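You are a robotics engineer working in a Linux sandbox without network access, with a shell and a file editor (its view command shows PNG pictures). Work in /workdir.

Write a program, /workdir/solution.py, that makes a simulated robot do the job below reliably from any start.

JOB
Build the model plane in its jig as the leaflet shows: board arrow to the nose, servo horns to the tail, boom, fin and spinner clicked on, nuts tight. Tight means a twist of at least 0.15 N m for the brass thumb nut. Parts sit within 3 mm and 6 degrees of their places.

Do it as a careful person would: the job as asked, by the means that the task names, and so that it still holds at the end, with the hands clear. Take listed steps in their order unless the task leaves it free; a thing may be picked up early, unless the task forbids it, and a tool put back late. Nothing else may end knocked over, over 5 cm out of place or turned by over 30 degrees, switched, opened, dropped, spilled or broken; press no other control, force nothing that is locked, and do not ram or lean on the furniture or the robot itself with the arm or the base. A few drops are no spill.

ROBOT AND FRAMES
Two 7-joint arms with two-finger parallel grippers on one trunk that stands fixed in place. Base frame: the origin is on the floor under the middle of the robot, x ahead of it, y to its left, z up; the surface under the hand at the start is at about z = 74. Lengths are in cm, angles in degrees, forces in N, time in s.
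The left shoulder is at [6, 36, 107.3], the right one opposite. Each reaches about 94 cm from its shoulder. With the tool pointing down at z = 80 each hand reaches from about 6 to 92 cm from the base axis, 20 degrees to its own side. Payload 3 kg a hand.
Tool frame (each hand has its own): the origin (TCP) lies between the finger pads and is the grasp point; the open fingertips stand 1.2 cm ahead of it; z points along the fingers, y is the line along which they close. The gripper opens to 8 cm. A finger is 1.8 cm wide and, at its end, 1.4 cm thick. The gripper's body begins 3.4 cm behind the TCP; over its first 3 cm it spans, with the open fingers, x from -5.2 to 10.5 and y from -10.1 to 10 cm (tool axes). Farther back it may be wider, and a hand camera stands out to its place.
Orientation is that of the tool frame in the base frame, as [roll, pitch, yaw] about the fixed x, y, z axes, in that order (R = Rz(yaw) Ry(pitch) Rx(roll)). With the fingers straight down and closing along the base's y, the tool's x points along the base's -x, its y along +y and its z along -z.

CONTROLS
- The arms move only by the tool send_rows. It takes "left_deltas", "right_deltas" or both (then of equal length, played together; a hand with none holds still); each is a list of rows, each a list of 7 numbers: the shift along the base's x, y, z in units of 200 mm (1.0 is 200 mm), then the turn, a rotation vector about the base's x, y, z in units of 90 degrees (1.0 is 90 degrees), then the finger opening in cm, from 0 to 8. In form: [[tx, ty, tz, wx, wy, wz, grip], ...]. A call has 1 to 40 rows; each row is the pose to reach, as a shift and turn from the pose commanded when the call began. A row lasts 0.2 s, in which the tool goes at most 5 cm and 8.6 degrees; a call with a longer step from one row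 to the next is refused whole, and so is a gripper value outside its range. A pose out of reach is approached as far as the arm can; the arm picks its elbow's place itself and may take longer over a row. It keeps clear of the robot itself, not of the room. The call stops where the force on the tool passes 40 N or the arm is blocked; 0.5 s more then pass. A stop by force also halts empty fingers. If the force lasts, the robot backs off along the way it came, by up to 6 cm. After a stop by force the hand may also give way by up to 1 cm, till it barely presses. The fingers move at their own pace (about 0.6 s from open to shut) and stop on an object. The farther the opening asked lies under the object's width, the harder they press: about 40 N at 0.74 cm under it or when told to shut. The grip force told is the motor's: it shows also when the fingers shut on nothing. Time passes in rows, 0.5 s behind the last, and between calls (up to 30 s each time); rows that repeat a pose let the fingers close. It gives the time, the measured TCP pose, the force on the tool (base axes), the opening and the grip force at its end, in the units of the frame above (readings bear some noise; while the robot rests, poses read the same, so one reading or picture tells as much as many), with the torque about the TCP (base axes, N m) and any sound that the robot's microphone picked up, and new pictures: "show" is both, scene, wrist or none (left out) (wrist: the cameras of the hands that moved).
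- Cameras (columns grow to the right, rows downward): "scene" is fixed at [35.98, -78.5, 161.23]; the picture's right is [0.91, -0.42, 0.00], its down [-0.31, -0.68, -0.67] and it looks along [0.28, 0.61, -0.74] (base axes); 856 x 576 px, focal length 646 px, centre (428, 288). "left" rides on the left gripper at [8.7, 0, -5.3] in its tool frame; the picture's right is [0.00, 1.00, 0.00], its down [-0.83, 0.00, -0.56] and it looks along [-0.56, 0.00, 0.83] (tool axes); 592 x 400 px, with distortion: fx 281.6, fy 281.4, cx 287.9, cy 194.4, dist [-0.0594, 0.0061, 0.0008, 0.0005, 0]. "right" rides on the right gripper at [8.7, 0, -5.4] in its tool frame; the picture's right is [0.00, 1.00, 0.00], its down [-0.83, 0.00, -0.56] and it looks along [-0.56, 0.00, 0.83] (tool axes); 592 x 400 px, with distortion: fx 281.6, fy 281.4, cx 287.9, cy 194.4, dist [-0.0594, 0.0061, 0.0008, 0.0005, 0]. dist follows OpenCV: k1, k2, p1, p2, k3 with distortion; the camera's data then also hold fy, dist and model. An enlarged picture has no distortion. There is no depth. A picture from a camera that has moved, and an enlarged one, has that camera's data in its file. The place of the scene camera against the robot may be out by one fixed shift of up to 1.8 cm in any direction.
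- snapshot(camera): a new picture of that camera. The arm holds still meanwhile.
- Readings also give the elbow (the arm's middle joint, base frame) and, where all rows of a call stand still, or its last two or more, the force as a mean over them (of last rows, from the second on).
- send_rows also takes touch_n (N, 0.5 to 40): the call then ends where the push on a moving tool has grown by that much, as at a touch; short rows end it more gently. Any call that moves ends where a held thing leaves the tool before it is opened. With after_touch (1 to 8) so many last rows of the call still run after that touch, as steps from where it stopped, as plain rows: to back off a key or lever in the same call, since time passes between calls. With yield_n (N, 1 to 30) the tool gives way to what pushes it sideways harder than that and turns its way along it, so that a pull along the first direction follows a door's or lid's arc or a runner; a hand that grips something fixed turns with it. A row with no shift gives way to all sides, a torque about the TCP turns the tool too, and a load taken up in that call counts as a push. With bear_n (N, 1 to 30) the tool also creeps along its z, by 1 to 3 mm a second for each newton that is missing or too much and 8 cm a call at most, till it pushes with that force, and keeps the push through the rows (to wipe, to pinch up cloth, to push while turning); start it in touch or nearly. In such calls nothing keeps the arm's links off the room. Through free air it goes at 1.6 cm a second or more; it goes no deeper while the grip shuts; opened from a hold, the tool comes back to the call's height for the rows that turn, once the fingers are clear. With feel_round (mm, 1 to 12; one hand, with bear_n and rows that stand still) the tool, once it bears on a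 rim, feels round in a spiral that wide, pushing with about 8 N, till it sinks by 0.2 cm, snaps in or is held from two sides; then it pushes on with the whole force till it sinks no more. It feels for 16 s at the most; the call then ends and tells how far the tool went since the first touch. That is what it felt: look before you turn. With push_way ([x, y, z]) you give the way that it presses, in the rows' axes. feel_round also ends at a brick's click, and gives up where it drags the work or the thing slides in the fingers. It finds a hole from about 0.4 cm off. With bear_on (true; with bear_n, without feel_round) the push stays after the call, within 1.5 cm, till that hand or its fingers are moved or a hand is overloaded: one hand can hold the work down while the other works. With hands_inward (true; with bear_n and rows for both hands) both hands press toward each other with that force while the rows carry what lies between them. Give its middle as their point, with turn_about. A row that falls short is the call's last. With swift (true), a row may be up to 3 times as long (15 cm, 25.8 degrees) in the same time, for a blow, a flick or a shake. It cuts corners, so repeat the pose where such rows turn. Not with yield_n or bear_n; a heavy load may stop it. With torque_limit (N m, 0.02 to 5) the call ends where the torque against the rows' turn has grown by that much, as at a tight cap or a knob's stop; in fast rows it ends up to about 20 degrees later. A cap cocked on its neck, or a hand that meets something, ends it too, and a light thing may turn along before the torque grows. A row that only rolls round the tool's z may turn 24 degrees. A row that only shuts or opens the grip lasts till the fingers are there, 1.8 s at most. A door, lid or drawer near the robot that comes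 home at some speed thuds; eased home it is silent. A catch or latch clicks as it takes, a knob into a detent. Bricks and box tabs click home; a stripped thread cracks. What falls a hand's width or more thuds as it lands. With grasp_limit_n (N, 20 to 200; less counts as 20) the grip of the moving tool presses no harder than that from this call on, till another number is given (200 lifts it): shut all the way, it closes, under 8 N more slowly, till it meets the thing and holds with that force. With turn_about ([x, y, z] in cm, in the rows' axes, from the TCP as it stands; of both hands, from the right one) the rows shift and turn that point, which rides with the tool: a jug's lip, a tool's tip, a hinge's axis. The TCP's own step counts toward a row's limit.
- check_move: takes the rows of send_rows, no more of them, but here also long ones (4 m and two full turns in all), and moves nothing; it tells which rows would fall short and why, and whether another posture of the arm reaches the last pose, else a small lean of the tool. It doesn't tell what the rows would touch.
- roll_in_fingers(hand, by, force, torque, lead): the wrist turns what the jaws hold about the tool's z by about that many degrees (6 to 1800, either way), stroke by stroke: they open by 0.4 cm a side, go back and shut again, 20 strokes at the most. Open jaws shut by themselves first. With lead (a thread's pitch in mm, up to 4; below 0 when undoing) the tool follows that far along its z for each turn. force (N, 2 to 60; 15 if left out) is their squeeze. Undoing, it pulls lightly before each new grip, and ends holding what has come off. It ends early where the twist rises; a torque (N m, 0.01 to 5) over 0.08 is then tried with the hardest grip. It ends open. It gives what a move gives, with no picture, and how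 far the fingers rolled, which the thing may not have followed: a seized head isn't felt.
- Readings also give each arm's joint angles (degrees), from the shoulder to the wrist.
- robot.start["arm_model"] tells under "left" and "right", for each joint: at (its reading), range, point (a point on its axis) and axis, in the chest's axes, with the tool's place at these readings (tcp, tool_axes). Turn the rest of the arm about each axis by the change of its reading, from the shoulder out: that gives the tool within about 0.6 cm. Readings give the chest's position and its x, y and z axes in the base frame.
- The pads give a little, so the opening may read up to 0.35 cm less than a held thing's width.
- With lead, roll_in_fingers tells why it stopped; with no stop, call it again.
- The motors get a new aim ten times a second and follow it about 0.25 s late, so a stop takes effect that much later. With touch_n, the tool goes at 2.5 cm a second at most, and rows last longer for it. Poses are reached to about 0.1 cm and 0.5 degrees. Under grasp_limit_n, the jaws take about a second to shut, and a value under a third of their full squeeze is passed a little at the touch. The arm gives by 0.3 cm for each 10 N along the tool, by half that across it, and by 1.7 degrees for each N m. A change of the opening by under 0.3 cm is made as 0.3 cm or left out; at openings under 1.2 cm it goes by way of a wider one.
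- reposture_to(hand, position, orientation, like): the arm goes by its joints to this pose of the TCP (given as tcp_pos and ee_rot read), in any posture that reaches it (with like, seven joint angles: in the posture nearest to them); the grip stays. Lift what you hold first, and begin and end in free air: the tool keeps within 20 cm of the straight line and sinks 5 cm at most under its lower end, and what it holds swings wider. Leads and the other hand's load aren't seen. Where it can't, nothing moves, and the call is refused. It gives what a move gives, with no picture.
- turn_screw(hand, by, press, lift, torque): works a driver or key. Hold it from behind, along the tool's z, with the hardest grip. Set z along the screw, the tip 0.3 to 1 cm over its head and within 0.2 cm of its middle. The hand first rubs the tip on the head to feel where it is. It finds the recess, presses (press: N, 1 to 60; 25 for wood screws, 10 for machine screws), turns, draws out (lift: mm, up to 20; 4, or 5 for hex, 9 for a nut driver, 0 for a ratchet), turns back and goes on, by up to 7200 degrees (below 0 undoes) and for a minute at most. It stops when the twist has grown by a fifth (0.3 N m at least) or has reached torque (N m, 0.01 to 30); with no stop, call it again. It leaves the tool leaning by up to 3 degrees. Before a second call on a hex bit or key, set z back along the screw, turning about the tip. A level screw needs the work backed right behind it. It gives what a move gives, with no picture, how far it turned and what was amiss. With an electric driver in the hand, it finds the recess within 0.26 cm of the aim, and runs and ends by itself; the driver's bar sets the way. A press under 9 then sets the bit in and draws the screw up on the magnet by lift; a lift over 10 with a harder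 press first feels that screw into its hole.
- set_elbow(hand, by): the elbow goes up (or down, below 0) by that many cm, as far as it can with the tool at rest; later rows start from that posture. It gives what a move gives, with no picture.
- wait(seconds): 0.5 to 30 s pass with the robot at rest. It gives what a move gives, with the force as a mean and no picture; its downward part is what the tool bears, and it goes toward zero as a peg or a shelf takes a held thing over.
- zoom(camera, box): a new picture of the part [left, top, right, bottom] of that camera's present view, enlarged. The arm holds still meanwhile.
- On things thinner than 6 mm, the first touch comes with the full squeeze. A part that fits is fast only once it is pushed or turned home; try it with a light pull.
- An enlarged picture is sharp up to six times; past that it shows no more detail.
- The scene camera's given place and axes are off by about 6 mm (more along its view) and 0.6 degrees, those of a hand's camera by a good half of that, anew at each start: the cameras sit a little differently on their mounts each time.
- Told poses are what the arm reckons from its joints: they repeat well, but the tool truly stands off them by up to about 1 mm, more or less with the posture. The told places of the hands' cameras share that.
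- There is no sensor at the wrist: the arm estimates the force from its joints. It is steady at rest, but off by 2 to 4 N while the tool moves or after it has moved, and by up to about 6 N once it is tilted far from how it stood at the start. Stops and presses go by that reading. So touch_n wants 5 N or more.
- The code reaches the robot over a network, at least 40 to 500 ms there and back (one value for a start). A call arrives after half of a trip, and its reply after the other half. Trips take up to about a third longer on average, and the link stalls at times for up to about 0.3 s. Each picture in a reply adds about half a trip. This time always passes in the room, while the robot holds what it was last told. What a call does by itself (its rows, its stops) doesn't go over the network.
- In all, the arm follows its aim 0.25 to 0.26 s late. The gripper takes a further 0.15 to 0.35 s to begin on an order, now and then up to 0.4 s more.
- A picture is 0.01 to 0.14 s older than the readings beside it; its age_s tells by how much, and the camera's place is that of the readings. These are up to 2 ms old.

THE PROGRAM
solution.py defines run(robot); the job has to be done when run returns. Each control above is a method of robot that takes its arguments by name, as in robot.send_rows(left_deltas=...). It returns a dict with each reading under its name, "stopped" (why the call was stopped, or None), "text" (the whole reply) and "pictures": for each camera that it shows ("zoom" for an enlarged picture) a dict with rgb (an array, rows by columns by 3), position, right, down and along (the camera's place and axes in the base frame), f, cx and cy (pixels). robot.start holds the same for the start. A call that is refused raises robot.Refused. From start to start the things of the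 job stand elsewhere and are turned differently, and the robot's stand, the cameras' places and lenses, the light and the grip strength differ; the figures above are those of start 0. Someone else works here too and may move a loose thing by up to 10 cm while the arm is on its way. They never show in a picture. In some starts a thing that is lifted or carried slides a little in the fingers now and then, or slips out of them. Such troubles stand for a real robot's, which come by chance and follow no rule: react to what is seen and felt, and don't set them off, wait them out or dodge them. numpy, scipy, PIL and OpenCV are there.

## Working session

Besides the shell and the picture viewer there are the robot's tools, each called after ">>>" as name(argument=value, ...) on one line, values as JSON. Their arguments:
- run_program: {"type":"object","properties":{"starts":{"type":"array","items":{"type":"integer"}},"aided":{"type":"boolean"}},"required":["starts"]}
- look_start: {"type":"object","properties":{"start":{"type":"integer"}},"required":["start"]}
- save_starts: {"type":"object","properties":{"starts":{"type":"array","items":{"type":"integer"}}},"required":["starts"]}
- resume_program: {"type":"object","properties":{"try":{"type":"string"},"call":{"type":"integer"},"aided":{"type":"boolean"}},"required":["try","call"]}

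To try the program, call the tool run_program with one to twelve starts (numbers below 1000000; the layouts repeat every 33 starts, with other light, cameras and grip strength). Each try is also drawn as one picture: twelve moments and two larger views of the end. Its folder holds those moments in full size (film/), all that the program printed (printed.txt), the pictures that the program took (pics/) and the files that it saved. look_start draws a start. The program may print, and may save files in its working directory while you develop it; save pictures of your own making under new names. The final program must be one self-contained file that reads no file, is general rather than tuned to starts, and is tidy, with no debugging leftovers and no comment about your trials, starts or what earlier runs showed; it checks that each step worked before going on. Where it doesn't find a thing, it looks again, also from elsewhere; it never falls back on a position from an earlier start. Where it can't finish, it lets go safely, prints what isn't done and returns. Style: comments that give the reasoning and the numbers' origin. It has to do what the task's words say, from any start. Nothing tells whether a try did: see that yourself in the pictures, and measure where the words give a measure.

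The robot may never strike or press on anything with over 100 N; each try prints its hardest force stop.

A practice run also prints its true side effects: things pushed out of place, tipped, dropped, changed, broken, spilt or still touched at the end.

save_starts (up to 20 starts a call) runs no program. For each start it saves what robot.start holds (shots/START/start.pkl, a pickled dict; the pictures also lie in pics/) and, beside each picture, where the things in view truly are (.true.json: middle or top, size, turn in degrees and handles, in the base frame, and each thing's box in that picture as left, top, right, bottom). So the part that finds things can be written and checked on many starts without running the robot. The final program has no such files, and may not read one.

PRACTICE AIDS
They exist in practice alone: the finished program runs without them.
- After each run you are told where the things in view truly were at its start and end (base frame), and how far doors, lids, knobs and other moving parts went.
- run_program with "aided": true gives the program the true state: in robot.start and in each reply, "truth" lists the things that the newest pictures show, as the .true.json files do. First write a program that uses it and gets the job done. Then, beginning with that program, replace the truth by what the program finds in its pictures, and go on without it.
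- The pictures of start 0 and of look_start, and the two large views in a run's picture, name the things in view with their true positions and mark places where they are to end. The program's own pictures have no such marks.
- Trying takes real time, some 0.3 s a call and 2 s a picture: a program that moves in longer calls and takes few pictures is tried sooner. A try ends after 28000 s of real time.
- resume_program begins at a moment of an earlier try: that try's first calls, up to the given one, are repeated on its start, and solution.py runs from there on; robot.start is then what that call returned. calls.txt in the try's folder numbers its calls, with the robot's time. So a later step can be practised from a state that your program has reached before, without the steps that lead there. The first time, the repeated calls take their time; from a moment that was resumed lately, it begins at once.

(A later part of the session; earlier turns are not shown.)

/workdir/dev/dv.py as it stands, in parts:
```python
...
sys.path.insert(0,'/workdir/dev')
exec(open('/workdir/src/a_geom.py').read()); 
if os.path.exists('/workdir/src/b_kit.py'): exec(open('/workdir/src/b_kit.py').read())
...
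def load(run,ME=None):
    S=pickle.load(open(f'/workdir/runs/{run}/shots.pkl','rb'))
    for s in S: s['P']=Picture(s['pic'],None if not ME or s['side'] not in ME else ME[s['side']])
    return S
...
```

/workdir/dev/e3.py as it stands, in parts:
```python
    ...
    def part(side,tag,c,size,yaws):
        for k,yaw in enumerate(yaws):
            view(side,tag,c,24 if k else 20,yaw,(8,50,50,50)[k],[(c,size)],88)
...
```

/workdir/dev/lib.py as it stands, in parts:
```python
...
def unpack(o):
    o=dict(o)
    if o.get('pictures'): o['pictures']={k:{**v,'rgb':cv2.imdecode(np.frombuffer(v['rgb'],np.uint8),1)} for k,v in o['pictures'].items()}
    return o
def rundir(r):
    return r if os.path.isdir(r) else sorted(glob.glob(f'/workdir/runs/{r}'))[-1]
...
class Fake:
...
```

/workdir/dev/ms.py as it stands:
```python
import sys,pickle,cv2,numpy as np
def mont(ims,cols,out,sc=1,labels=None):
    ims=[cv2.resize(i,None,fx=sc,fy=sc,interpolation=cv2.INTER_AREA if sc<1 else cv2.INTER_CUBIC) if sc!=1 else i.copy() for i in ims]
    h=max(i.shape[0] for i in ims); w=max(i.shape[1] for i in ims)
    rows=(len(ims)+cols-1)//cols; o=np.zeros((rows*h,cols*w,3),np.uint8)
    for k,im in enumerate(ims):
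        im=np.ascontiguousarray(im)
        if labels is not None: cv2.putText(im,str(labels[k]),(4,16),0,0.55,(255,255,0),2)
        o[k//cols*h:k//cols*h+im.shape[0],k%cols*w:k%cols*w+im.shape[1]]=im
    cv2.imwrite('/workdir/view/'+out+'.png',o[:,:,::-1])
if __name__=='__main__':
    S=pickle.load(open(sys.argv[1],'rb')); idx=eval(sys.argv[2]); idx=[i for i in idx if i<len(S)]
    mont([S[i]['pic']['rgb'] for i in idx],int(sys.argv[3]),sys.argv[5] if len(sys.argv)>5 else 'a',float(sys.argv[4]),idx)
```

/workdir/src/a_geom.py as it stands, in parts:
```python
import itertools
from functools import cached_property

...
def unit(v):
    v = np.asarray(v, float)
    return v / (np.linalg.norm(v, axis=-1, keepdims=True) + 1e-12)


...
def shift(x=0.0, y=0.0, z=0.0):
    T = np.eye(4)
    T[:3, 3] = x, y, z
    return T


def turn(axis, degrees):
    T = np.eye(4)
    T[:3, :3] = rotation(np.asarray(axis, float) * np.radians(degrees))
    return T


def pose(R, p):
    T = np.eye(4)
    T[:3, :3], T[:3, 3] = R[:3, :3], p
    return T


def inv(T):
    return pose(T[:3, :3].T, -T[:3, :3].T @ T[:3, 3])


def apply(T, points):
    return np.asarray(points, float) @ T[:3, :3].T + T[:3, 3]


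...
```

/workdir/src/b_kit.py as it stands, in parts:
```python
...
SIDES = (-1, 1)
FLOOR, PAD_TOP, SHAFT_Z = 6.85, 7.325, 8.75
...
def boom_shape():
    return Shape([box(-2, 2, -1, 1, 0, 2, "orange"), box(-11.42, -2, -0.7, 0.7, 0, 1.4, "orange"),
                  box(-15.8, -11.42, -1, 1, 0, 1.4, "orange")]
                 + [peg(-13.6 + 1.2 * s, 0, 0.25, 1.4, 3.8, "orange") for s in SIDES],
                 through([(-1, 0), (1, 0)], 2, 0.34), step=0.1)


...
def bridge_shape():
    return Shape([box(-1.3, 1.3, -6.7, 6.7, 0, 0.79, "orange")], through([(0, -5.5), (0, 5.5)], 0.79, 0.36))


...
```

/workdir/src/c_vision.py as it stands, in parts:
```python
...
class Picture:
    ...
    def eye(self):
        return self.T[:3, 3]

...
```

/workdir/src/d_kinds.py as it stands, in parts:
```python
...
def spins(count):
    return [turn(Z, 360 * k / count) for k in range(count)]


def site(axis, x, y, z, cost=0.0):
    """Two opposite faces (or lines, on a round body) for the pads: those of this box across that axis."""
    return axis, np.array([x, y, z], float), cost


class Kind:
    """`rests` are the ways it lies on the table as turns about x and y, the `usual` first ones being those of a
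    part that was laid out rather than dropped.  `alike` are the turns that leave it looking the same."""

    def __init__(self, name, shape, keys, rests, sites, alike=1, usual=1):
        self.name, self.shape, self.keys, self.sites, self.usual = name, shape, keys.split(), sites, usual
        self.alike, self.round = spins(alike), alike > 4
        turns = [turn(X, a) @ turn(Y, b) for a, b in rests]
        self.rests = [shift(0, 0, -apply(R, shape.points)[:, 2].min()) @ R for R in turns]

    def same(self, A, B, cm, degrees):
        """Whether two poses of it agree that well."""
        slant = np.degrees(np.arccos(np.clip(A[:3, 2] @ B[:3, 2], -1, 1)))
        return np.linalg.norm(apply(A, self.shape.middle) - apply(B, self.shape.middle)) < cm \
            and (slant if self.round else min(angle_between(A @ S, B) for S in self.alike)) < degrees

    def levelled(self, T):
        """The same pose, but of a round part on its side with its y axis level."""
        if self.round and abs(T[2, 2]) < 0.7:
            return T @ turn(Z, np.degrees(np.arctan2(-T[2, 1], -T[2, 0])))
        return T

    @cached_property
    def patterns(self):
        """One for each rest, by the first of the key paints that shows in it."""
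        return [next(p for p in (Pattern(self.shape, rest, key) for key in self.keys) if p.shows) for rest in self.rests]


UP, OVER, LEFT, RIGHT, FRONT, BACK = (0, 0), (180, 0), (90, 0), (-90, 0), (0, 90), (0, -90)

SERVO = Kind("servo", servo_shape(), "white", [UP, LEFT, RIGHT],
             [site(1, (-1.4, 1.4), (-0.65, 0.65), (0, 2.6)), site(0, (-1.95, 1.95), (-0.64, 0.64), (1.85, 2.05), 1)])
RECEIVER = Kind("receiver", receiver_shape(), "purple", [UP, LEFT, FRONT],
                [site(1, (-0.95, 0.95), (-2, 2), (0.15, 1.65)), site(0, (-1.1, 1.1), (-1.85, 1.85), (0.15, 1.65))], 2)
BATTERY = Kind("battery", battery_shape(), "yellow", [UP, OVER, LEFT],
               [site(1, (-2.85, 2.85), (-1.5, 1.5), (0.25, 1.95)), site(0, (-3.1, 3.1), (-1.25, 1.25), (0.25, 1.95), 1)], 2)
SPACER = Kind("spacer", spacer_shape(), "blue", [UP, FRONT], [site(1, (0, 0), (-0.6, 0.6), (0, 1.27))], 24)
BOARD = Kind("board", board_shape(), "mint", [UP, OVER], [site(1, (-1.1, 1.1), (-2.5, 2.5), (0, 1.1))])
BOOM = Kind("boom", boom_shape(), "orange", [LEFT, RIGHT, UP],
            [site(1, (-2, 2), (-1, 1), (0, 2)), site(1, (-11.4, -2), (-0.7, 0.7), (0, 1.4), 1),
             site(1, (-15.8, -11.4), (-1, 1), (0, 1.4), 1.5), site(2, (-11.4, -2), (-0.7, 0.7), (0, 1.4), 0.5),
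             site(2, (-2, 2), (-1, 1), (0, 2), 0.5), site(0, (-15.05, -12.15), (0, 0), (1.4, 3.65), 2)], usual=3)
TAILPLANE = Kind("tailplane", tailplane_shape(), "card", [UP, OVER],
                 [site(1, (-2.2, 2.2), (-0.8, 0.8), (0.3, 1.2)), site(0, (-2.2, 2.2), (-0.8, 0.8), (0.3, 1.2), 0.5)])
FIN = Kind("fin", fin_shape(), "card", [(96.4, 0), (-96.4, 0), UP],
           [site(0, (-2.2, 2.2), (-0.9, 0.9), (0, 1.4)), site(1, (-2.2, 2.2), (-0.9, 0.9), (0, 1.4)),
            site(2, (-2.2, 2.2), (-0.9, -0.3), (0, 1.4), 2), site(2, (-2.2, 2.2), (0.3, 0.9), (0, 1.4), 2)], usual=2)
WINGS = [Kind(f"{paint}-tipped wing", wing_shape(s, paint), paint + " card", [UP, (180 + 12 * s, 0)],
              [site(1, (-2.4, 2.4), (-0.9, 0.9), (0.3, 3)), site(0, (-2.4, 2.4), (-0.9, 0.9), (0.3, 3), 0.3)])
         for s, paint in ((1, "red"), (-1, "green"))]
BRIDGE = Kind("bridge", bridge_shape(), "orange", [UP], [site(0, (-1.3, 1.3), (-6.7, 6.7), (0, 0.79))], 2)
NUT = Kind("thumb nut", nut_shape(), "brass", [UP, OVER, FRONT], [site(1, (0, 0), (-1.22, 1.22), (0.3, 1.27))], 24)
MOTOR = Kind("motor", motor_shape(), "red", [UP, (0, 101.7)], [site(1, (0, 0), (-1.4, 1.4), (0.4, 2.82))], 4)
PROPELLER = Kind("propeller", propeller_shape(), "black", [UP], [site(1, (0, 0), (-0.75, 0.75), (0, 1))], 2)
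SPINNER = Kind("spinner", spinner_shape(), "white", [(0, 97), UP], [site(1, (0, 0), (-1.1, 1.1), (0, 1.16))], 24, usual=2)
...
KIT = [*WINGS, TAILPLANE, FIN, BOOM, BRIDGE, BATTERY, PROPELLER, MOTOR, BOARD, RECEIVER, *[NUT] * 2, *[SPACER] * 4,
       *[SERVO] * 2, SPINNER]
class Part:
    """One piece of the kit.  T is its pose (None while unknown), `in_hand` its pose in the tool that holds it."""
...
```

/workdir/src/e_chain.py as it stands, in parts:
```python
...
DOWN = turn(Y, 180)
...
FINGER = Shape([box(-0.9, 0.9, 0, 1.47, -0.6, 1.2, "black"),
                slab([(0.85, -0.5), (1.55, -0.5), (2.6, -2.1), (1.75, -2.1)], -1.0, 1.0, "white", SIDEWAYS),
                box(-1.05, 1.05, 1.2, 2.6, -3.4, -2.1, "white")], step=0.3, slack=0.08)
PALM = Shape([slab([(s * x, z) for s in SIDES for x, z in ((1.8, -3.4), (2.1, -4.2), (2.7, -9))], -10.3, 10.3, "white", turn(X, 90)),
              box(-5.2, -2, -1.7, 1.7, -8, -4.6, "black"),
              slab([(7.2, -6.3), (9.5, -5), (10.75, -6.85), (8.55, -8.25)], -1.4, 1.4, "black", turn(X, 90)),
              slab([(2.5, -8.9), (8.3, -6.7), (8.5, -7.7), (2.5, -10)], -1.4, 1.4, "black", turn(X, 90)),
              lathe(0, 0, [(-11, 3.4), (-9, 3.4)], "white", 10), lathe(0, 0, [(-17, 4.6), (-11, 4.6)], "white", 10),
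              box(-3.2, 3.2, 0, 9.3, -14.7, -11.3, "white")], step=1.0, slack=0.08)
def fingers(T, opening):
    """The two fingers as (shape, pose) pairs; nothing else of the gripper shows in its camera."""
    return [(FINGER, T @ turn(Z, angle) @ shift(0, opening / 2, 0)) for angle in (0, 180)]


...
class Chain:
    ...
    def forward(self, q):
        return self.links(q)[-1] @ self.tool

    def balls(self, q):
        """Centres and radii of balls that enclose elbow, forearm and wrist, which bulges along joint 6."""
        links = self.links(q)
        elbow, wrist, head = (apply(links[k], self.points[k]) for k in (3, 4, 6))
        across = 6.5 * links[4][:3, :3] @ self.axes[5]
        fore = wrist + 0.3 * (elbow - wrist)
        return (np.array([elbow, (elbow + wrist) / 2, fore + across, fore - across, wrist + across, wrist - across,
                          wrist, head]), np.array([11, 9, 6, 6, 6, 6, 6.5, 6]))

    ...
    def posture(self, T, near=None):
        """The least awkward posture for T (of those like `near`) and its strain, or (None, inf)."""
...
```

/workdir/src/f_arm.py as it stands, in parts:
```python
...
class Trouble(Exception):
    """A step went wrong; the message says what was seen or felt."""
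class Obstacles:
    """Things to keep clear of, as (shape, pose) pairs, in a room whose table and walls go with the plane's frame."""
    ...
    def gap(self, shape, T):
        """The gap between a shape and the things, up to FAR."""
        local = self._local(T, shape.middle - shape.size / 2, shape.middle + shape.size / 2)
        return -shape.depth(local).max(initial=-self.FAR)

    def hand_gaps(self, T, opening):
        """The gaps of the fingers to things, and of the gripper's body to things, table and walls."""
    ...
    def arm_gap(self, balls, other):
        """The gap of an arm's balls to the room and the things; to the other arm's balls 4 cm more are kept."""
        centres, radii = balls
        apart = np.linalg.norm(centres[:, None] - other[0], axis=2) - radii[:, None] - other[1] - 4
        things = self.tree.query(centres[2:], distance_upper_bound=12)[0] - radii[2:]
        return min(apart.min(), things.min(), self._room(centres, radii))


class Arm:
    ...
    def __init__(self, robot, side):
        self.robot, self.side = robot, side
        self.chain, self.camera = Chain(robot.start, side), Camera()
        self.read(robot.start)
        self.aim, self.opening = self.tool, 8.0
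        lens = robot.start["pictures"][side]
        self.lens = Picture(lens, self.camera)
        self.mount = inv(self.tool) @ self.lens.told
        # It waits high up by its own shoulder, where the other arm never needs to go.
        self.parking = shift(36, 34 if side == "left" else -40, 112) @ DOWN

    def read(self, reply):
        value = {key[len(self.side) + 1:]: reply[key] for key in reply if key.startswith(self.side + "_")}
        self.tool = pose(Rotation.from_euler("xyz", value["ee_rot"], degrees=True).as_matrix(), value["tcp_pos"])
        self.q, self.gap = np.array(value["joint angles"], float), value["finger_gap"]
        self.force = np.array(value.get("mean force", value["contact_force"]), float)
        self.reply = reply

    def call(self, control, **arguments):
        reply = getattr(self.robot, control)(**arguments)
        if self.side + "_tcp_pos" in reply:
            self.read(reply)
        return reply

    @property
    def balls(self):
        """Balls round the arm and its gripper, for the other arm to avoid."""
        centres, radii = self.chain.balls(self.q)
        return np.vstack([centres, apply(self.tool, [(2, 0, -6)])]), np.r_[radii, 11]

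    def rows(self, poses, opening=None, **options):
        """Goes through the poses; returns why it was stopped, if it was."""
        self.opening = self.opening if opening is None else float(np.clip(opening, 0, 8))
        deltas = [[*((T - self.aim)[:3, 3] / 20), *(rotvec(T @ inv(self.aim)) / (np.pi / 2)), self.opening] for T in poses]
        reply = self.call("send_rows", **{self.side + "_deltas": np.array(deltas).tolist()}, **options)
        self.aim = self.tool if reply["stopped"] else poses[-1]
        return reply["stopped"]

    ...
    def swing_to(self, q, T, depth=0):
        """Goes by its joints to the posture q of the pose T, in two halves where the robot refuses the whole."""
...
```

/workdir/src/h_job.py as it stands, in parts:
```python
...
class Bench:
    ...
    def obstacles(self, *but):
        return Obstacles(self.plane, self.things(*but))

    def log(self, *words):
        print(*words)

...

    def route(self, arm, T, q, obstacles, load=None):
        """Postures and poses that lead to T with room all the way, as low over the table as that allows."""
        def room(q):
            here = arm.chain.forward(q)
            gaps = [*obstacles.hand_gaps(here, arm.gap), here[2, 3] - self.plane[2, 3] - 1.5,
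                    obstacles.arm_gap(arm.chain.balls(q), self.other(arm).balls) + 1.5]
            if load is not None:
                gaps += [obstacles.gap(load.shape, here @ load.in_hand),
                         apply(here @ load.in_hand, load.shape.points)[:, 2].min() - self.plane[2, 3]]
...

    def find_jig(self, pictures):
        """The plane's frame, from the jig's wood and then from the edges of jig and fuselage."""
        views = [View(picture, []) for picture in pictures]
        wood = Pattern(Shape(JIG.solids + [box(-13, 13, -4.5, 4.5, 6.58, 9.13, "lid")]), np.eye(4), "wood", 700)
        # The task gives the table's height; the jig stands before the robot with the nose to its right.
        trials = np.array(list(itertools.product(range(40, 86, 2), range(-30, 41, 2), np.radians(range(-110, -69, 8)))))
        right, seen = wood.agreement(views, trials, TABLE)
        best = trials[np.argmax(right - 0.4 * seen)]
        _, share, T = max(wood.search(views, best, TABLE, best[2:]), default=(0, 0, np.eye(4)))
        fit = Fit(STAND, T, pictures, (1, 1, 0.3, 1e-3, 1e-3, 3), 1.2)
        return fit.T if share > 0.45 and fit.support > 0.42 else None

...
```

```bash
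cd /workdir; ls shots/0 shots/0/pics; python - <<'EOF'
import json,glob,numpy as np
f=sorted(glob.glob('shots/0/**/*.true.json',recursive=True)); d=json.load(open(f[0])); print(type(d), str(d)[:500])
for s in range(23):
    th={}
    for f in glob.glob(f'shots/{s}/**/*.true.json',recursive=True):
        d=json.load(open(f)); L=d if isinstance(d,list) else d.get('things',d)
        for t in L:
            m=t.get('middle') or t.get('top'); th[(t['name'],round(m[0]),round(m[1]))]=(m,t)
    far=[]
    for (n,_,_),(m,t) in th.items():
        r=min(np.hypot(m[0]-6,m[1]-36),np.hypot(m[0]-6,m[1]+36))
        if r>79.5: far.append(f"{n.split()[-1]}({m[0]:.0f},{m[1]:.0f}|{r:.0f})")
    print(s,len(th),' '.join(far))
EOF
```

```text
shots/0:
pics
start.pkl

shots/0/pics:
000_left.json
000_left.png
000_left.true.json
000_right.json
000_right.png
000_right.true.json
000_scene.json
000_scene.png
000_scene.true.json
<class 'dict'> {'time_s': 0.0, 'things': [{'name': 'yellow battery', 'centre': [73.1, 44.2, 75.1], 'size': [6.2, 3.0, 2.2], 'yaw': 67.0, 'tilt': 0, 'foot_top_z': [74.0, 76.2], 'box': [354, 161, 400, 195]}, {'name': 'purple receiver', 'centre': [49.3, 9.9, 74.9], 'size': [2.2, 4.0, 1.8], 'yaw': 133.0, 'tilt': 0, 'foot_top_z': [74.0, 75.8], 'box': [87, -22, 137, 24]}, {'name': 'tail servo', 'centre': [44.5, 18.1, 75.8], 'size': [4.4, 1.3, 3.6], 'yaw': 86.0, 'tilt': 0, 'foot_top_z': [74.0, 77.6]}, {'name': 'tail Traceback (most recent call last):
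  File "<stdin>", line 8, in <module>
TypeError: 'NoneType' object is not subscriptable
```

```bash
cd /workdir; python - <<'EOF'
import json,glob,numpy as np,collections
odd=collections.Counter()
for s in range(23):
    th={}
    for f in glob.glob(f'shots/{s}/**/*.true.json',recursive=True):
        for t in json.load(open(f))['things']:
            m=t.get('centre'); th[(t['name'],round(m[0]),round(m[1]))]=(m,t)
    far=[]
    for (n,_,_),(m,t) in th.items():
        r=min(np.hypot(m[0]-6,m[1]-36),np.hypot(m[0]-6,m[1]+36))
        if r>79.5: far.append(f"{n.split()[-1]}({m[0]:.0f},{m[1]:.0f}|{r:.0f})")
        odd[(n.split()[-1],round(t['tilt']/10)*10,round(t['foot_top_z'][1]-74,1))]+=1
    print(s,len(th),' '.join(far))
print(sorted(odd.items()))
EOF
```

```text
0 16 
1 16 
2 16 receiver(86,31|80) boom(83,1|85)
3 16 boom(92,26|87)
4 16 spacer(78,3|80) tailplane(92,39|86)
5 16 bridge(92,35|86) motor(84,-11|82) propeller(80,5|80)
6 16 spacer(82,10|81) propeller(93,41|87)
7 16 
8 16 bridge(80,2|82)
9 16 servo(82,4|83) spacer(86,-5|86) boom(92,28|86)
10 16 
11 16 spacer(81,5|81) spacer(77,-0|80) bridge(91,25|86)
12 16 battery(92,30|86) propeller(80,66|80)
13 16 propeller(91,42|86) boom(82,-6|82)
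14 16 motor(82,-2|83) propeller(87,39|81)
15 16 spacer(81,-8|80) bridge(80,6|80) propeller(92,20|88)
16 16 
17 16 servo(86,12|83) motor(86,6|86) propeller(86,37|80)
18 16 spacer(83,-9|82) boom(82,10|80)
19 16 spacer(79,-2|80)
20 16 boom(81,3|82)
21 16 propeller(86,13|83)
22 16 boom(86,8|85)
[(('battery', 0, 2.2), 23), (('board', 0, 1.1), 23), (('boom', 0, 3.8), 6), (('boom', 90, 2.0), 17), (('bridge', 0, 0.8), 23), (('fin', 100, 1.9), 3), (('motor', 0, 5.5), 23), (('nut', 0, 1.3), 1), (('propeller', 0, 1.0), 23), (('receiver', 0, 1.8), 23), (('servo', 0, 3.6), 45), (('spacer', 0, 1.3), 90), (('tailplane', 0, 1.2), 22), (('wing', 0, 3.0), 46)]
```

```bash
cd /workdir; python - <<'EOF'
import re
p='src/d_kinds.py'; s=open(p).read()
s=s.replace('''def site(axis, x, y, z, cost=0.0):
    """Two opposite faces (or lines, on a round body) for the pads: those of this box across that axis."""
    return axis, np.array([x, y, z], float), cost
''','''def site(axis, x, y, z, cost=0.0):
    """Two opposite faces (or lines, on a round body) for the pads: those of this box across that axis.
    The cost marks a poorer hold, such as one far from where the part is pushed home."""
    return axis, np.array([x, y, z], float), cost
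''')
s=s.replace('''BOOM = Kind("boom", boom_shape(), "orange", [LEFT, RIGHT, UP],
            [site(1, (-2, 2), (-1, 1), (0, 2)), site(1, (-11.4, -2), (-0.7, 0.7), (0, 1.4), 1),
             site(1, (-15.8, -11.4), (-1, 1), (0, 1.4), 1.5), site(2, (-11.4, -2), (-0.7, 0.7), (0, 1.4), 0.5),
             site(2, (-2, 2), (-1, 1), (0, 2), 0.5), site(0, (-15.05, -12.15), (0, 0), (1.4, 3.65), 2)], usual=3)
''','''BOOM = Kind("boom", boom_shape(), "orange", [UP, LEFT, RIGHT],
            [site(1, (-2, 2), (-1, 1), (0, 2)), site(2, (-2, 2), (-1, 1), (0, 2), 2),
             *[site(axis, (x - 2.3, x + 2.3), (-0.7, 0.7), (0, 1.4), 1) for axis in (1, 2) for x in (-4.4, -9)],
             site(1, (-15.8, -11.4), (-1, 1), (0, 1.4), 2), site(0, (-15.05, -12.15), (0, 0), (1.4, 3.65), 2)], usual=3)
''')
s=s.replace('''BRIDGE = Kind("bridge", bridge_shape(), "orange", [UP], [site(0, (-1.3, 1.3), (-6.7, 6.7), (0, 0.79))], 2)
''','''BRIDGE = Kind("bridge", bridge_shape(), "orange", [UP],
              [site(0, (-1.3, 1.3), (y - 2, y + 2), (0, 0.79), abs(y) / 3) for y in (0, 4.7)], 2)
''')
s=s.replace('''    @cached_property
    def patterns(self):''','''    @cached_property
    def grips(self):
        """Half a turn brings a round part's grips onto those with the fingers swapped."""
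        return [Grip(self.shape, site, sign, angle) for site in self.sites for sign in SIDES[self.round:]
                for angle in range(0, 360, 10)]

    @cached_property
    def patterns(self):''')
s+='''

class Step:
    """One part's place, as a pose in the frame of what it goes on: an earlier step's part, or else the fuselage.

    It comes in against `out` (in that frame) and is guided over the last `lead` cm.  `fix` is how it is made fast.
    """

    def __init__(self, kind, place, lead, on=None, out=Z, fix=None):
        self.kind, self.place, self.lead, self.on, self.out, self.fix = kind, place, lead, on, np.array(out), fix
        self.part = None


def leaflet_steps():
    """The steps in the leaflet's order.  Heights are sums of the parts' own; leads are those of pegs and pockets."""
    boom = Step(BOOM, shift(-15.21, 0, PAD_TOP), 1.63, fix="click")
    motor = Step(MOTOR, shift(13.09, 0, SHAFT_Z) @ turn(Y, 90), 3.1)
    return [*[Step(SERVO, shift(-5.8, 1.7 * s, FLOOR), 1.0) for s in SIDES],
            Step(RECEIVER, shift(-10.4, 0, FLOOR), 0.6), Step(BATTERY, shift(9.2, 0, FLOOR), 0.8),
            *[Step(SPACER, shift(1.8 * s, 1.8 * t, FLOOR), 2.4) for s in SIDES for t in SIDES],
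            Step(BOARD, shift(0, 0, FLOOR + 1.27), 1.14), boom,
            Step(TAILPLANE, shift(-13.6, 0, 1.4), 2.4, boom), Step(FIN, shift(-13.6, 0, 2.6), 1.2, boom, fix="click"),
            *[Step(wing, shift(2.8, 5.5 * s, PAD_TOP), 4.84) for wing, s in zip(WINGS, (1, -1))],
            Step(BRIDGE, shift(4.0, 0, PAD_TOP + 3.0), 1.84),
            *[Step(NUT, shift(4.0, 5.5 * s, PAD_TOP + 3.79), 1.05, fix="thread") for s in SIDES], motor,
            Step(PROPELLER, shift(0, 0, 3.35), 2.13, motor), Step(SPINNER, shift(0, 0, 4.35), 1.13, motor, fix="click")]
'''
open(p,'w').write(s)
EOF
cat > src/g_grip.py <<'EOF'


# ----------------------------------------------------------------------------------------------
# Grips, and the room that the hand needs for them.
# ----------------------------------------------------------------------------------------------

class Front:
    """How far ahead along z a shape reaches over each point of the xy plane, when it is grown by a margin."""

    def __init__(self, shape, grown, cell):
        self.cell, self.low = cell, shape.points.min(0)[:2] - grown - 2 * cell
        self.high, self.most = shape.points.max(0)[:2] + grown + 2 * cell, shape.points[:, 2].max() + grown
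        xy = np.stack(np.meshgrid(*map(np.arange, self.low, self.high + cell, (cell, cell)), indexing="ij"), -1)
        self.z = np.full(xy.shape[:2], -np.inf, np.float32)
        for solid in shape.solids:
            rise = np.where(np.abs(solid.planes[:, 2]) < 1e-6, 1e-6, solid.planes[:, 2])
            meets = (grown - solid.planes[:, 3] - xy @ solid.planes[:, :2].T) / rise
            ahead, behind = meets[..., rise > 0].min(2), meets[..., rise < 0].max(2)
            self.z = np.where(ahead > behind, np.maximum(self.z, ahead), self.z)
        self.z[[0, -1]] = self.z[:, [0, -1]] = -np.inf

    def travel(self, x, y, z, sideways, most):
        """How far the shape can go along z, up to `most`, before it meets a point: for each shift along x."""
        near = (y > self.low[1]) & (y < self.high[1]) & (z < most + self.most) \
            & (x > self.low[0] + sideways[0]) & (x < self.high[0] + sideways[-1])
        i = np.clip(((x[near] - sideways[:, None] - self.low[0]) / self.cell + 0.5).astype(int), 0, len(self.z) - 1)
        j = ((y[near] - self.low[1]) / self.cell + 0.5).astype(int)
        return (z[near] - self.z[i, j]).min(1, initial=most + 1)


class Margin:
    """The gaps to keep: from each open pad to the part, from the fingers and from the body to all else."""

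    def __init__(self, pads, tips, body, cost):
        self.pads, self.tips, self.body, self.cost = pads, tips, body, cost

    @cached_property
    def fronts(self):
        return Front(FINGER, self.tips, 0.02), Front(PALM, self.body, 0.15)

    def travel(self, points, width, sideways, most):
        """How far the tool can go along its z among these points, while its fingers are free to open."""
        x, y, z = points[points[:, 2] > -24].T
        beside = np.abs(y) - np.clip(np.abs(y) - 0.7, width / 2, width / 2 + self.pads)
        return np.minimum(self.fronts[0].travel(x, beside, z, sideways, most), self.fronts[1].travel(x, y, z, sideways, most))


# A part on the table is known to about 1 mm; in the fuselage, the part itself guides the hand.
TAKING = Margin(0.6, 0.3, 1.0, 0), Margin(0.3, 0.12, 0.5, 1.5)
LEAVING = Margin(0.35, 0.17, 0.8, 0), Margin(0.12, 0.08, 0.4, 1.0)
OWN = Margin(0.5, 0.1, 0.5, 0)


class Grip:
    """The tool's axes on a site of a part.  T is the tool's pose in the part's frame with the TCP in the site's
    middle; from there it may be shifted `sideways` (tool x) and `deeper` (tool z), at the `costs` of that grid."""

    def __init__(self, shape, site, sign, angle):
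        axis, self.bounds, self.cost = site
        y, u, v = np.roll(np.eye(3), -axis, 0)
        z = np.cos(np.radians(angle)) * u + np.sin(np.radians(angle)) * v
        self.T = pose(np.c_[np.cross(sign * y, z), sign * y, z], self.bounds.mean(1))
        self.shape, self.axis, self.width = shape, axis, np.ptp(self.bounds[axis])
        wide, _, deep = np.abs(self.T[:3, :3].T) @ np.ptp(self.bounds, axis=1) / 2
        self.sideways = np.linspace(-1, 1, 15) * (wide + 0.3)
        self.deeper = np.arange(-deep - 0.9, deep + 0.3, 0.05)

    @cached_property
    def costs(self):
        sizes = np.delete(np.ptp(self.bounds, axis=1), self.axis)
        spans = [np.linspace(a, b, 2 + int((b - a) / 0.1))[:1 + 99 * (k != self.axis and b > a)]
                 for k, (a, b) in enumerate(self.bounds)]
        x, _, z = apply(inv(self.T), list(itertools.product(*spans))).T
        # The pad is 1.8 cm square and ends 1.2 cm ahead of the TCP; its outer mm isn't counted on.
        covered = (np.abs(x - self.sideways[:, None]) < 0.78).astype(float) @ (np.abs(z[:, None] - self.deeper - 0.3) < 0.8)
        share = covered / len(x) / np.prod(np.minimum(1.6 / np.maximum(sizes, 1e-3), 1))
        costs = 3 * (1 - np.minimum(share, 1)) ** 2 + 0.25 * np.abs(self.sideways)[:, None] + 0.1 * np.abs(self.deeper + 0.3)
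        free = OWN.travel(apply(inv(self.T), self.shape.cloud), self.width + 2 * OWN.tips + 0.06, self.sideways, self.deeper[-1])
        return np.where((share > 0.28) & (self.deeper < free[:, None]), self.cost + costs, np.inf)

    def at(self, index):
        i, j = np.unravel_index(index, self.costs.shape)
        return self.T @ shift(self.sideways[i], 0, self.deeper[j])

    def crowding(self, T, points, table, margins):
        """Over the grid of shifts: the cost of the widest margin that fits, when the part has the pose T."""
        tool, costs = T @ self.T, np.full(self.costs.shape, np.inf)
        height = tool[2, 3] - table + tool[2, 0] * self.sideways[:, None] + tool[2, 2] * self.deeper
        local = None
        for margin in reversed(margins):
            tips = (FINGER.points + (0, self.width / 2 + margin.pads, 0)) * np.array([[(1, 1, 1)], [(1, -1, 1)]])
            lowest = min((tips @ tool[2, :3]).min() - min(margin.tips, 0.17), (PALM.points @ tool[2, :3]).min() - margin.body)
            fits = (height + lowest > 0) & np.isfinite(self.costs)
            if not fits.any():
                break
            local = (points - tool[:3, 3].astype(np.float32)) @ tool[:3, :3].astype(np.float32) if local is None else local
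            costs[fits & (self.deeper < margin.travel(local, self.width, self.sideways, self.deeper[-1])[:, None])] = margin.cost
        return costs
EOF
cat >> dev/lib.py <<'EOF'
def bench_of(r):
    d=rundir(r)
    with open(d+'/log.pkl','rb') as f: st=unpack(pickle.load(f)[1])
    S=pickle.load(open(d+'/state.pkl','rb')); b=Job(Fake(st)) if 'Job' in globals() else Bench(Fake(st))
    b.plane,b.leaflet=S['plane'],S['leaflet']
    for a,(e,c) in zip(b.arms,S['cams']):
        a.camera.error,a.camera.cast=e,c; a.aim=a.tool=a.parking; a.q=a.chain.posture(a.parking)[0]
    for p,T in zip(b.parts,S['parts']): p.T=T
    return b
EOF
cat > dev/g1.py <<'EOF'
exec(open('/workdir/dev/lib.py').read())
b=bench_of('017_start0'); t=time.time(); ob=b.obstacles(); print(len(ob.points),time.time()-t)
for k in dict.fromkeys(KIT):
    t=time.time(); n=sum(np.isfinite(g.costs).any() for g in k.grips); print(k.name,len(k.grips),n,len(k.shape.cloud),'%.2f'%(time.time()-t),end=' | ')
a=b.arms[0]; t=time.time()
for i in range(50): a.chain.posture(shift(60,10+i*.1,76)@turn(Z,i*7)@turn(Y,20)@DOWN)
print('\nik',(time.time()-t)/50)
for tilt in (0,10,20,30,40,50):
    out=[]
    for lim in (4,8,1e9):
        r=70
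        while a.chain.posture(shift(6+r*.9,36-r*.436,75.6)@turn(Z,-25.8)@turn(Y,-tilt)@DOWN@turn(Z,0))[1]<lim or a.chain.posture(shift(6+r*.9,36-r*.436,75.6)@turn(Z,-25.8)@turn(Y,-tilt)@DOWN@turn(Z,180))[1]<lim: r+=.25
        out.append(r)
    print(tilt,out,[round(a.chain.posture(shift(6+78*.9,36-78*.436,75.6)@turn(Z,-25.8)@turn(Y,-tilt)@DOWN@turn(Z,w))[1],1) for w in (0,90,180,270)])
print(a.chain.range.T)
EOF
python dev/g1.py
```

```text
38966 0.18873381614685059
red-tipped wing 144 103 2076 0.14 | green-tipped wing 144 103 2118 0.13 | tailplane 144 68 1292 0.07 | fin 288 186 736 0.14 | boom 576 366 1146 0.37 | bridge 144 108 727 0.07 | battery 144 144 641 0.10 | propeller 72 44 403 0.02 | motor 72 50 668 0.02 | board 72 72 410 0.03 | receiver 144 144 307 0.07 | thumb nut 36 36 218 0.01 | spacer 36 36 78 0.01 | servo 144 138 360 0.06 | spinner 36 36 280 0.01 | 
ik 0.0016599702835083008
0 [79.5, 79.5, 79.5] [np.float64(0.6), np.float64(0.6), np.float64(0.6), np.float64(0.6)]
10 [82.75, 82.75, 82.75] [np.float64(0.0), np.float64(0.0), np.float64(0.0), np.float64(0.0)]
20 [85.25, 85.25, 85.25] [np.float64(0.0), np.float64(0.0), np.float64(0.0), np.float64(0.0)]
30 [87.25, 87.25, 87.25] [np.float64(0.0), np.float64(0.0), np.float64(0.0), np.float64(0.0)]
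40 [88.25, 88.25, 88.25] [np.float64(0.1), np.float64(0.1), np.float64(0.1), np.float64(0.1)]
50 [70, 88.5, 88.5] [np.float64(1.4), np.float64(1.4), np.float64(1.4), np.float64(1.4)]
[[-164.  -99. -164.    6. -164.  -33. -209.]
 [ 164.   99.  164.  174.  164.  179.  119.]]
```

```bash
cd /workdir; git init -q . 2>/dev/null; printf 'runs\nshots\npics\nview\nstart0\n*.pkl\n__pycache__\n' > .gitignore; git add -A >/dev/null 2>&1; git -c user.name=a -c user.email=a@b commit -qm "perception" ; git mv src/h_job.py src/h_bench.py; python - <<'EOF'
p='src/a_geom.py'; s=open(p).read()
s=s.replace("import itertools\n","import heapq\nimport itertools\n"); open(p,'w').write(s)
p='src/f_arm.py'; s=open(p).read()
a=s.index("    @property\n    def balls(self):"); b=s.index("    def rows(self")
s=s[:a]+s[b:]
s=s.replace('''        self.parking = shift(36, 34 if side == "left" else -40, 112) @ DOWN
''','''        self.parking = shift(36, 34 if side == "left" else -40, 112) @ DOWN
        self.parked = self.chain.posture(self.parking)[0]
''')
s=s.replace('''    def read(self, reply):''','''    def balls(self, q):
        """Balls round the arm and its gripper, for the other arm to avoid."""
        centres, radii = self.chain.balls(q)
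        return np.vstack([centres, apply(self.chain.forward(q), [(2, 0, -6)])]), np.r_[radii, 11]

    def read(self, reply):''')
open(p,'w').write(s)
p='src/h_bench.py'; s=open(p).read()
a=s.index("    def route(self"); b=s.index("    def find_jig")
s=s[:a]+'''    def room(self, arm, T, q, obstacles, opening, load=None):
        """The least gap round an arm in this posture, while the other is parked; `load` is (shape, pose in the tool)."""
        other = self.other(arm)
        # The balls are generous, and the fingertips end 1.2 cm ahead of the TCP.
        gaps = [*obstacles.hand_gaps(T, opening), T[2, 3] - self.plane[2, 3] - 1.2,
                obstacles.arm_gap(arm.chain.balls(q), other.balls(other.parked)) + 1.5]
        if load is not None:
            shape, place = load[0], T @ load[1]
            gaps += [obstacles.gap(shape, place), apply(place, shape.points)[:, 2].min() - self.plane[2, 3]]
        return min(gaps)

    def route(self, arm, start, end, obstacles, opening, load=None):
        """(Pose, posture) pairs that lead from start to end with room all the way, as low as that allows; or None."""
        def raised(T, q, z):
            # Far out, the arm can only rise by drawing in as well.
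            for back in (0, 3, 6, 10):
                high = shift(*back * unit((arm.chain.shoulder - T[:3, 3]) * (1, 1, 0)) + (0, 0, z - T[2, 3])) @ T
                posture = arm.chain.posture(high, q)[0]
                if posture is not None:
                    return high, posture
            return None, None

        first, last = (self.room(arm, *stance, obstacles, opening, load) for stance in (start, end))
        for z in self.plane[2, 3] + np.array([0, 12, 16, 20, 25, 30, 36]):
            way = [start] + [raised(T, q, z) for T, q in (start, end) if z > T[2, 3] + 1] + [end]
            if any(q is None for _, q in way):
                continue
            path = np.vstack([np.linspace(a, b, int(np.abs(b - a)[:6].sum() / 3 + abs(b - a)[6] / 8) + 2)
                              for (_, a), (_, b) in zip(way, way[1:])])
            # The robot's path between two postures is known to about a cm; at the ends it is exact.
            wanted = np.minimum(first - 0.2 + 0.15 * np.arange(len(path)), last - 0.2 + 0.15 * np.arange(len(path))[::-1])
            if all(self.room(arm, arm.chain.forward(path[k]), path[k], obstacles, opening, load) > min(wanted[k], 2.0)
                   for k in np.argsort(np.arange(len(path)) % 5, kind="stable")):
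                return way[1:]
        return None

    def travel(self, arm, T, q=None, part=None):
        """Takes the arm, and the part that it may hold, through free air to the pose T."""
        q = arm.chain.posture(T)[0] if q is None else q
        load = None if part is None else (part.shape, part.in_hand)
        way = q is not None and self.route(arm, (arm.tool, arm.q), (T, q), self.obstacles(part), arm.gap, load)
        if not way:
            raise Trouble(f"no free way for the {arm.side} arm")
        for place, posture in way:
            arm.swing_to(posture, place)

    def park(self, arm):
        if np.linalg.norm((arm.tool - arm.parking)[:3, 3]) > 1:
            self.travel(arm, arm.parking, arm.parked)

'''+s[b:]
open(p,'w').write(s)
EOF
cat > src/i_plan.py <<'EOF'


# ----------------------------------------------------------------------------------------------
# Choosing arm and grip for a part, and the stops on the table that it may need on its way.
# ----------------------------------------------------------------------------------------------

# From this far back along the tool the camera sees a part at 37 degrees to the fingers.
HOVER = 6.5


def lean(R):
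    """The cost of tool axes: fingers straight down are best, and the line that they close along should be level."""
    down, tilt = np.degrees(np.arccos(np.clip(-R[..., 2, 2], -1, 1))), np.degrees(np.arcsin(np.minimum(np.abs(R[..., 2, 1]), 1)))
    return np.where((down < 92) & (tilt < 17), (down / 55) ** 2 + (tilt / 15) ** 2, np.inf)


class Stance:
    """An arm's way to stand at a part in the pose T: the margins' costs over a grip's shifts, and all other cost."""

    def __init__(self, T, crowding, cost):
        self.T, self.crowding, self.cost = T, crowding, cost


class Station:
    """Where a part is taken or left: any of some poses, which it leaves or enters by the shift `out`."""

    def __init__(self, bench, poses, obstacles, margins, out=3 * Z, upright=False):
        self.bench, self.poses, self.obstacles, self.margins = bench, np.array(poses), obstacles, margins
        self.out, self.upright, self.known = out, upright, {}
        middle = self.poses[:, :3, 3].mean(0)
        self.points = obstacles.points[np.sum((obstacles.points - middle) ** 2, 1) < 34 ** 2]
        self.arms = [arm for arm in bench.arms if np.linalg.norm((middle - arm.chain.shoulder)[:2]) < 104]

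    def leans(self, grip):
        costs = lean(self.poses @ grip.T)
        return np.where(costs < 1e-3, costs, np.inf) if self.upright else costs

    def stances(self, grip, arm):
        """The few best ways for that arm to stand here with that grip."""
        if grip not in self.known:
            self.known[grip] = [Stance(T, grip.crowding(T, self.points, self.bench.plane[2, 3], self.margins)
                                       + np.where(self.upright * grip.sideways, np.inf, 0)[:, None], cost)
                                for T, cost in zip(self.poses, self.leans(grip)) if cost < np.inf]
        if (grip, arm) not in self.known:
            found, other = [], self.bench.other(arm)
            for stance in self.known[grip]:
                costs = grip.costs + stance.crowding
                tool = stance.T @ grip.at(costs.argmin())
                if costs.min() < np.inf and np.linalg.norm((tool[:3, 3] - arm.chain.shoulder)[:2]) < 90:
                    q, strain = arm.chain.posture(tool)
                    if strain < 8 and self.obstacles.arm_gap(arm.chain.balls(q), other.balls(other.parked)) > -0.5:
                        found.append((costs.min(), Stance(stance.T, stance.crowding, stance.cost + 0.4 * strain)))
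            self.known[grip, arm] = [stance for _, stance in sorted(found, key=lambda f: f[0] + f[1].cost)[:5]]
        return self.known[grip, arm]

    def margin(self, cost):
        return next(margin for margin in self.margins if margin.cost == cost)


class Move:
    """One arm carries a part from `source` to `goal`, with the tool at `hold` in the part's frame."""

    def __init__(self, arm, grip, take, taken, put, left):
        costs = grip.costs + taken.crowding + left.crowding
        index = costs.argmin()
        self.cost = costs.flat[index] + taken.cost + left.cost
        if self.cost < np.inf:
            self.arm, self.grip, self.hold, self.source, self.goal = arm, grip, grip.at(index), taken.T, left.T
            self.take, self.put = take, put
            self.opening = min(grip.width + 2 * take.margin(taken.crowding.flat[index]).pads, 8)
            self.release = min(grip.width + 2 * put.margin(left.crowding.flat[index]).pads, 8)

    def __lt__(self, other):
        return self.cost < other.cost

    def straight(self, bench, station, T, q, out):
        """The end of a straight way from the tool pose T with the part in hand, if the arm can follow it freely."""
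        load = self.grip.shape, inv(self.hold)
        for s in np.linspace(0.25, 1, 4):
            here, last = shift(*s * out) @ T, q
            q = self.arm.chain.posture(here, last)[0]
            if q is None or np.abs(q - last).max() > 25:
                return None
            if station.margins is TAKING and bench.room(self.arm, here, q, station.obstacles, self.grip.width, load) < 0.1:
                return None
        return here, q

    def works(self, bench):
        """Follows the whole move through, and keeps its poses and postures: hover, lifted, above (the goal)."""
        chain, ends = self.arm.chain, []
        for T in (self.source @ self.hold, self.goal @ self.hold):
            q, back = chain.posture(T)[0], T @ shift(0, 0, -HOVER)
            behind = None if q is None else chain.posture(back, q)[0]
            if behind is None or np.abs(behind - q).max() > 45:
                return False
            ends.append((T, q, (back, behind)))
        (taking, q, self.hover), (leaving, posture, _) = ends
        self.above = self.straight(bench, self.put, leaving, posture, self.put.out)
        # Under an overhang, the part comes out the way that the fingers went in.
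        self.lifted = self.straight(bench, self.take, taking, q, self.take.out) \
            or self.straight(bench, self.take, taking, q, -HOVER * taking[:3, 2])
        return bool(self.above and self.lifted and bench.route(
            self.arm, self.lifted, self.above, self.take.obstacles, self.grip.width, (self.grip.shape, inv(self.hold))))


def moves(kind, take, put):
    """The moves from one station to another, about in the order of their cost."""
    bounds = [(grip.cost + take.leans(grip).min() + put.leans(grip).min(), grip) for grip in kind.grips]
    waiting = []
    for bound, grip in sorted((b for b in bounds if b[0] < np.inf), key=lambda b: b[0]):
        # What a grip costs beyond this bound is seldom under 0.5.
        while waiting and waiting[0].cost < bound + 0.5:
            yield heapq.heappop(waiting)
        for arm in take.arms:
            if arm in put.arms and grip.costs.min() < np.inf:
                for taken in take.stances(grip, arm):
                    for move in (Move(arm, grip, take, taken, put, left) for left in put.stances(grip, arm)):
                        if move.cost < np.inf:
                            heapq.heappush(waiting, move)
    yield from sorted(waiting)


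class Planner(Bench):
    def __init__(self, robot):
        super().__init__(robot)
        self.steps = leaflet_steps()

    def target(self, step):
        """Where the step's part belongs, and the way out from there."""
        base = self.plane if step.on is None else step.on.part.T if step.on.done else self.target(step.on)[0]
        return base @ step.place, base[:3, :3] @ step.out

    def coming(self, steps):
        """The parts of those steps that are still to do, as they will stand."""
        return [(step.kind.shape, self.target(step)[0]) for step in steps if not step.done]

    def source(self, part, T, obstacles):
        return Station(self, [T @ S for S in part.kind.alike], obstacles, TAKING)

    def seat(self, step, obstacles):
        T, out = self.target(step)
        return Station(self, [T @ S for S in step.kind.alike], obstacles, LEAVING, (step.lead + 1) * out, step.fix == "thread")

    def spots(self, part):
        """Free places on the table, best first: in easy reach of both arms, and away from the plane as it will be."""
        things = Obstacles(self.plane, self.things(part) + self.coming(self.steps))
        spots = apply(self.plane, list(itertools.product(np.arange(-46, 40, 2.0), np.arange(-34, 20, 2.0), [0])))
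        free = cKDTree(things.points[:, :2]).query(spots[:, :2])[0] - part.shape.radius
        reach = np.array([np.linalg.norm((spots - arm.chain.shoulder)[:, :2], axis=1) for arm in self.arms])
        costs = np.maximum(reach.max(0) - 62, 0) / 8 + np.maximum(45 - reach.min(0), 0) / 6 + np.maximum(8 - free, 0) / 2 \
            + np.linalg.norm(spots - part.T[:3, 3], axis=1) / 60
        chosen = []
        for spot in spots[np.argsort(costs)][(free > 2)[np.argsort(costs)]]:
            if len(chosen) < 3 and all(np.linalg.norm(spot - other) > 10 for other in chosen):
                chosen.append(spot)
        return chosen

    def stops(self, part, T, obstacles):
        """Stations on the table.  A part is set down upright if it can be, which is how most of them are mounted."""
        kind, spots = part.kind, self.spots(part)
        now = max(kind.rests, key=lambda rest: rest[2, :3] @ T[2, :3])
        rests = [now] * (kind is SPINNER) + [kind.rests[kind is SPINNER], now] + kind.rests
        for rest in {id(rest): rest for rest in rests}.values():
            centred = shift(*-apply(rest, kind.shape.middle)[:2]) @ rest
            for spot in spots:
                poses = [shift(*spot) @ S @ centred for S in spins(18)]
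                yield Station(self, poses, obstacles, LEAVING[:1])

    def onward(self, part, T, seat, stops, limit):
        """The first move of a way from T to the seat by so many stops, whose last move costs less than the limit."""
        take = self.source(part, T, seat.obstacles)
        if not stops:
            cheap = itertools.takewhile(lambda move: move.cost < limit, moves(part.kind, take, seat))
            return next((move for move in itertools.islice(cheap, 12) if move.works(self)), None)
        for stop in self.stops(part, T, seat.obstacles):
            tried = []
            for move in itertools.islice(moves(part.kind, take, stop), 60):
                if len(tried) < 6 and not any(part.kind.same(move.goal, goal, 1, 30) for goal in tried) and move.works(self):
                    tried.append(move.goal)
                    if self.onward(part, move.goal, seat, stops - 1, limit):
                        return move
        return None

    def plan(self, step, part):
        """The next move for this part.  A stop on the table is worth it where it leads to a much better hold."""
        seat = self.seat(step, self.obstacles(part))
        for stops, limit in ((0, 5), (1, 5), (0, 12), (1, 12), (2, 12)):
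            move = self.onward(part, part.T, seat, stops, limit)
            if move:
                return move, move.put is seat
        return None, False
EOF
sed -i 's/        self.part = None$/        self.part, self.done = None, False/' src/d_kinds.py
sed -i "s/b=Job(Fake(st)) if 'Job' in globals() else Bench(Fake(st))/b=(Job if 'Job' in globals() else Planner)(Fake(st))/" dev/lib.py
cat > dev/g2.py <<'EOF'
exec(open('/workdir/dev/lib.py').read())
def desc(m):
    t=lambda T:'%+.0f'%(np.degrees(np.arccos(np.clip(-T[2,2],-1,1)))*(1 if T[2,0]>=0 else -1))
    return f"{m.arm.side[0]} c{m.cost:.1f} w{m.grip.width:.1f}+{m.opening-m.grip.width:.1f}/{m.release-m.grip.width:.1f} {t(m.source@m.hold)}>{t(m.goal@m.hold)} h{m.hold[:3,3]}"
def sim(r,verbose):
    b=bench_of(r); out=[]; t0=time.time()
    for st in b.steps:
        free=[p for p in b.parts if p.kind is st.kind and not p.mounted and p.T is not None]
        if not free: out.append(st.kind.name+':missing'); st.done=True; st.part=Part(st.kind); st.part.T=b.target(st)[0]; continue
        p=free[0]; line=''; t=time.time(); n=0; at=apply(inv(b.plane),apply(p.T,p.shape.middle))[:2]
        for k in range(4):
            m,final=b.plan(st,p)
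            if m is None: line+=' FAIL'; break
            line+=' | '+desc(m); p.T=m.goal; n+=1
            if final: break
        if m is None or not final or n>2 or m.cost>5 or time.time()-t>15: out.append(f"{st.kind.name}{at}:{n}{'FAIL' if not final else ' c%.1f'%m.cost} {time.time()-t:.0f}s")
        if verbose: print(f"{st.kind.name[:9]:9s} {time.time()-t:4.1f}s",line,flush=True)
        p.T=b.target(st)[0]; p.mounted=True; st.part=p; st.done=True
    print(r,'%.0fs'%(time.time()-t0),out,flush=True)
for r in sys.argv[1:]: sim(r,len(sys.argv)==2)
EOF
timeout 550 python dev/g2.py 017_start0
```

```text
bash: git: command not found
bash: git: command not found
Traceback (most recent call last):
  File "<stdin>", line 17, in <module>
FileNotFoundError: [Errno 2] No such file or directory: 'src/h_bench.py'
Traceback (most recent call last):
  File "/workdir/dev/g2.py", line 20, in <module>
    for r in sys.argv[1:]: sim(r,len(sys.argv)==2)
                           ~~~^^^^^^^^^^^^^^^^^^^^
  File "/workdir/dev/g2.py", line 12, in sim
    m,final=b.plan(st,p)
            ~~~~~~^^^^^^
  File "/workdir/src/i_plan.py", line 188, in plan
    move = self.onward(part, part.T, seat, stops, limit)
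  File "/workdir/src/i_plan.py", line 174, in onward
    return next((move for move in itertools.islice(cheap, 12) if move.works(self)), None)
  File "/workdir/src/i_plan.py", line 174, in <genexpr>
    return next((move for move in itertools.islice(cheap, 12) if move.works(self)), None)
                                                                 ~~~~~~~~~~^^^^^^
  File "/workdir/src/i_plan.py", line 100, in works
    self.lifted = self.straight(bench, self.take, taking, q, self.take.out) \
                  ~~~~~~~~~~~~~^^^^^^^^^^^^^^^^^^^^^^^^^^^^^^^^^^^^^^^^^^^^
  File "/workdir/src/i_plan.py", line 84, in straight
    if station.margins is TAKING and bench.room(self.arm, here, q, station.obstacles, self.grip.width, load) < 0.1:
                                     ^^^^^^^^^^
AttributeError: 'Planner' object has no attribute 'room'. Did you mean: 'robot'?
```

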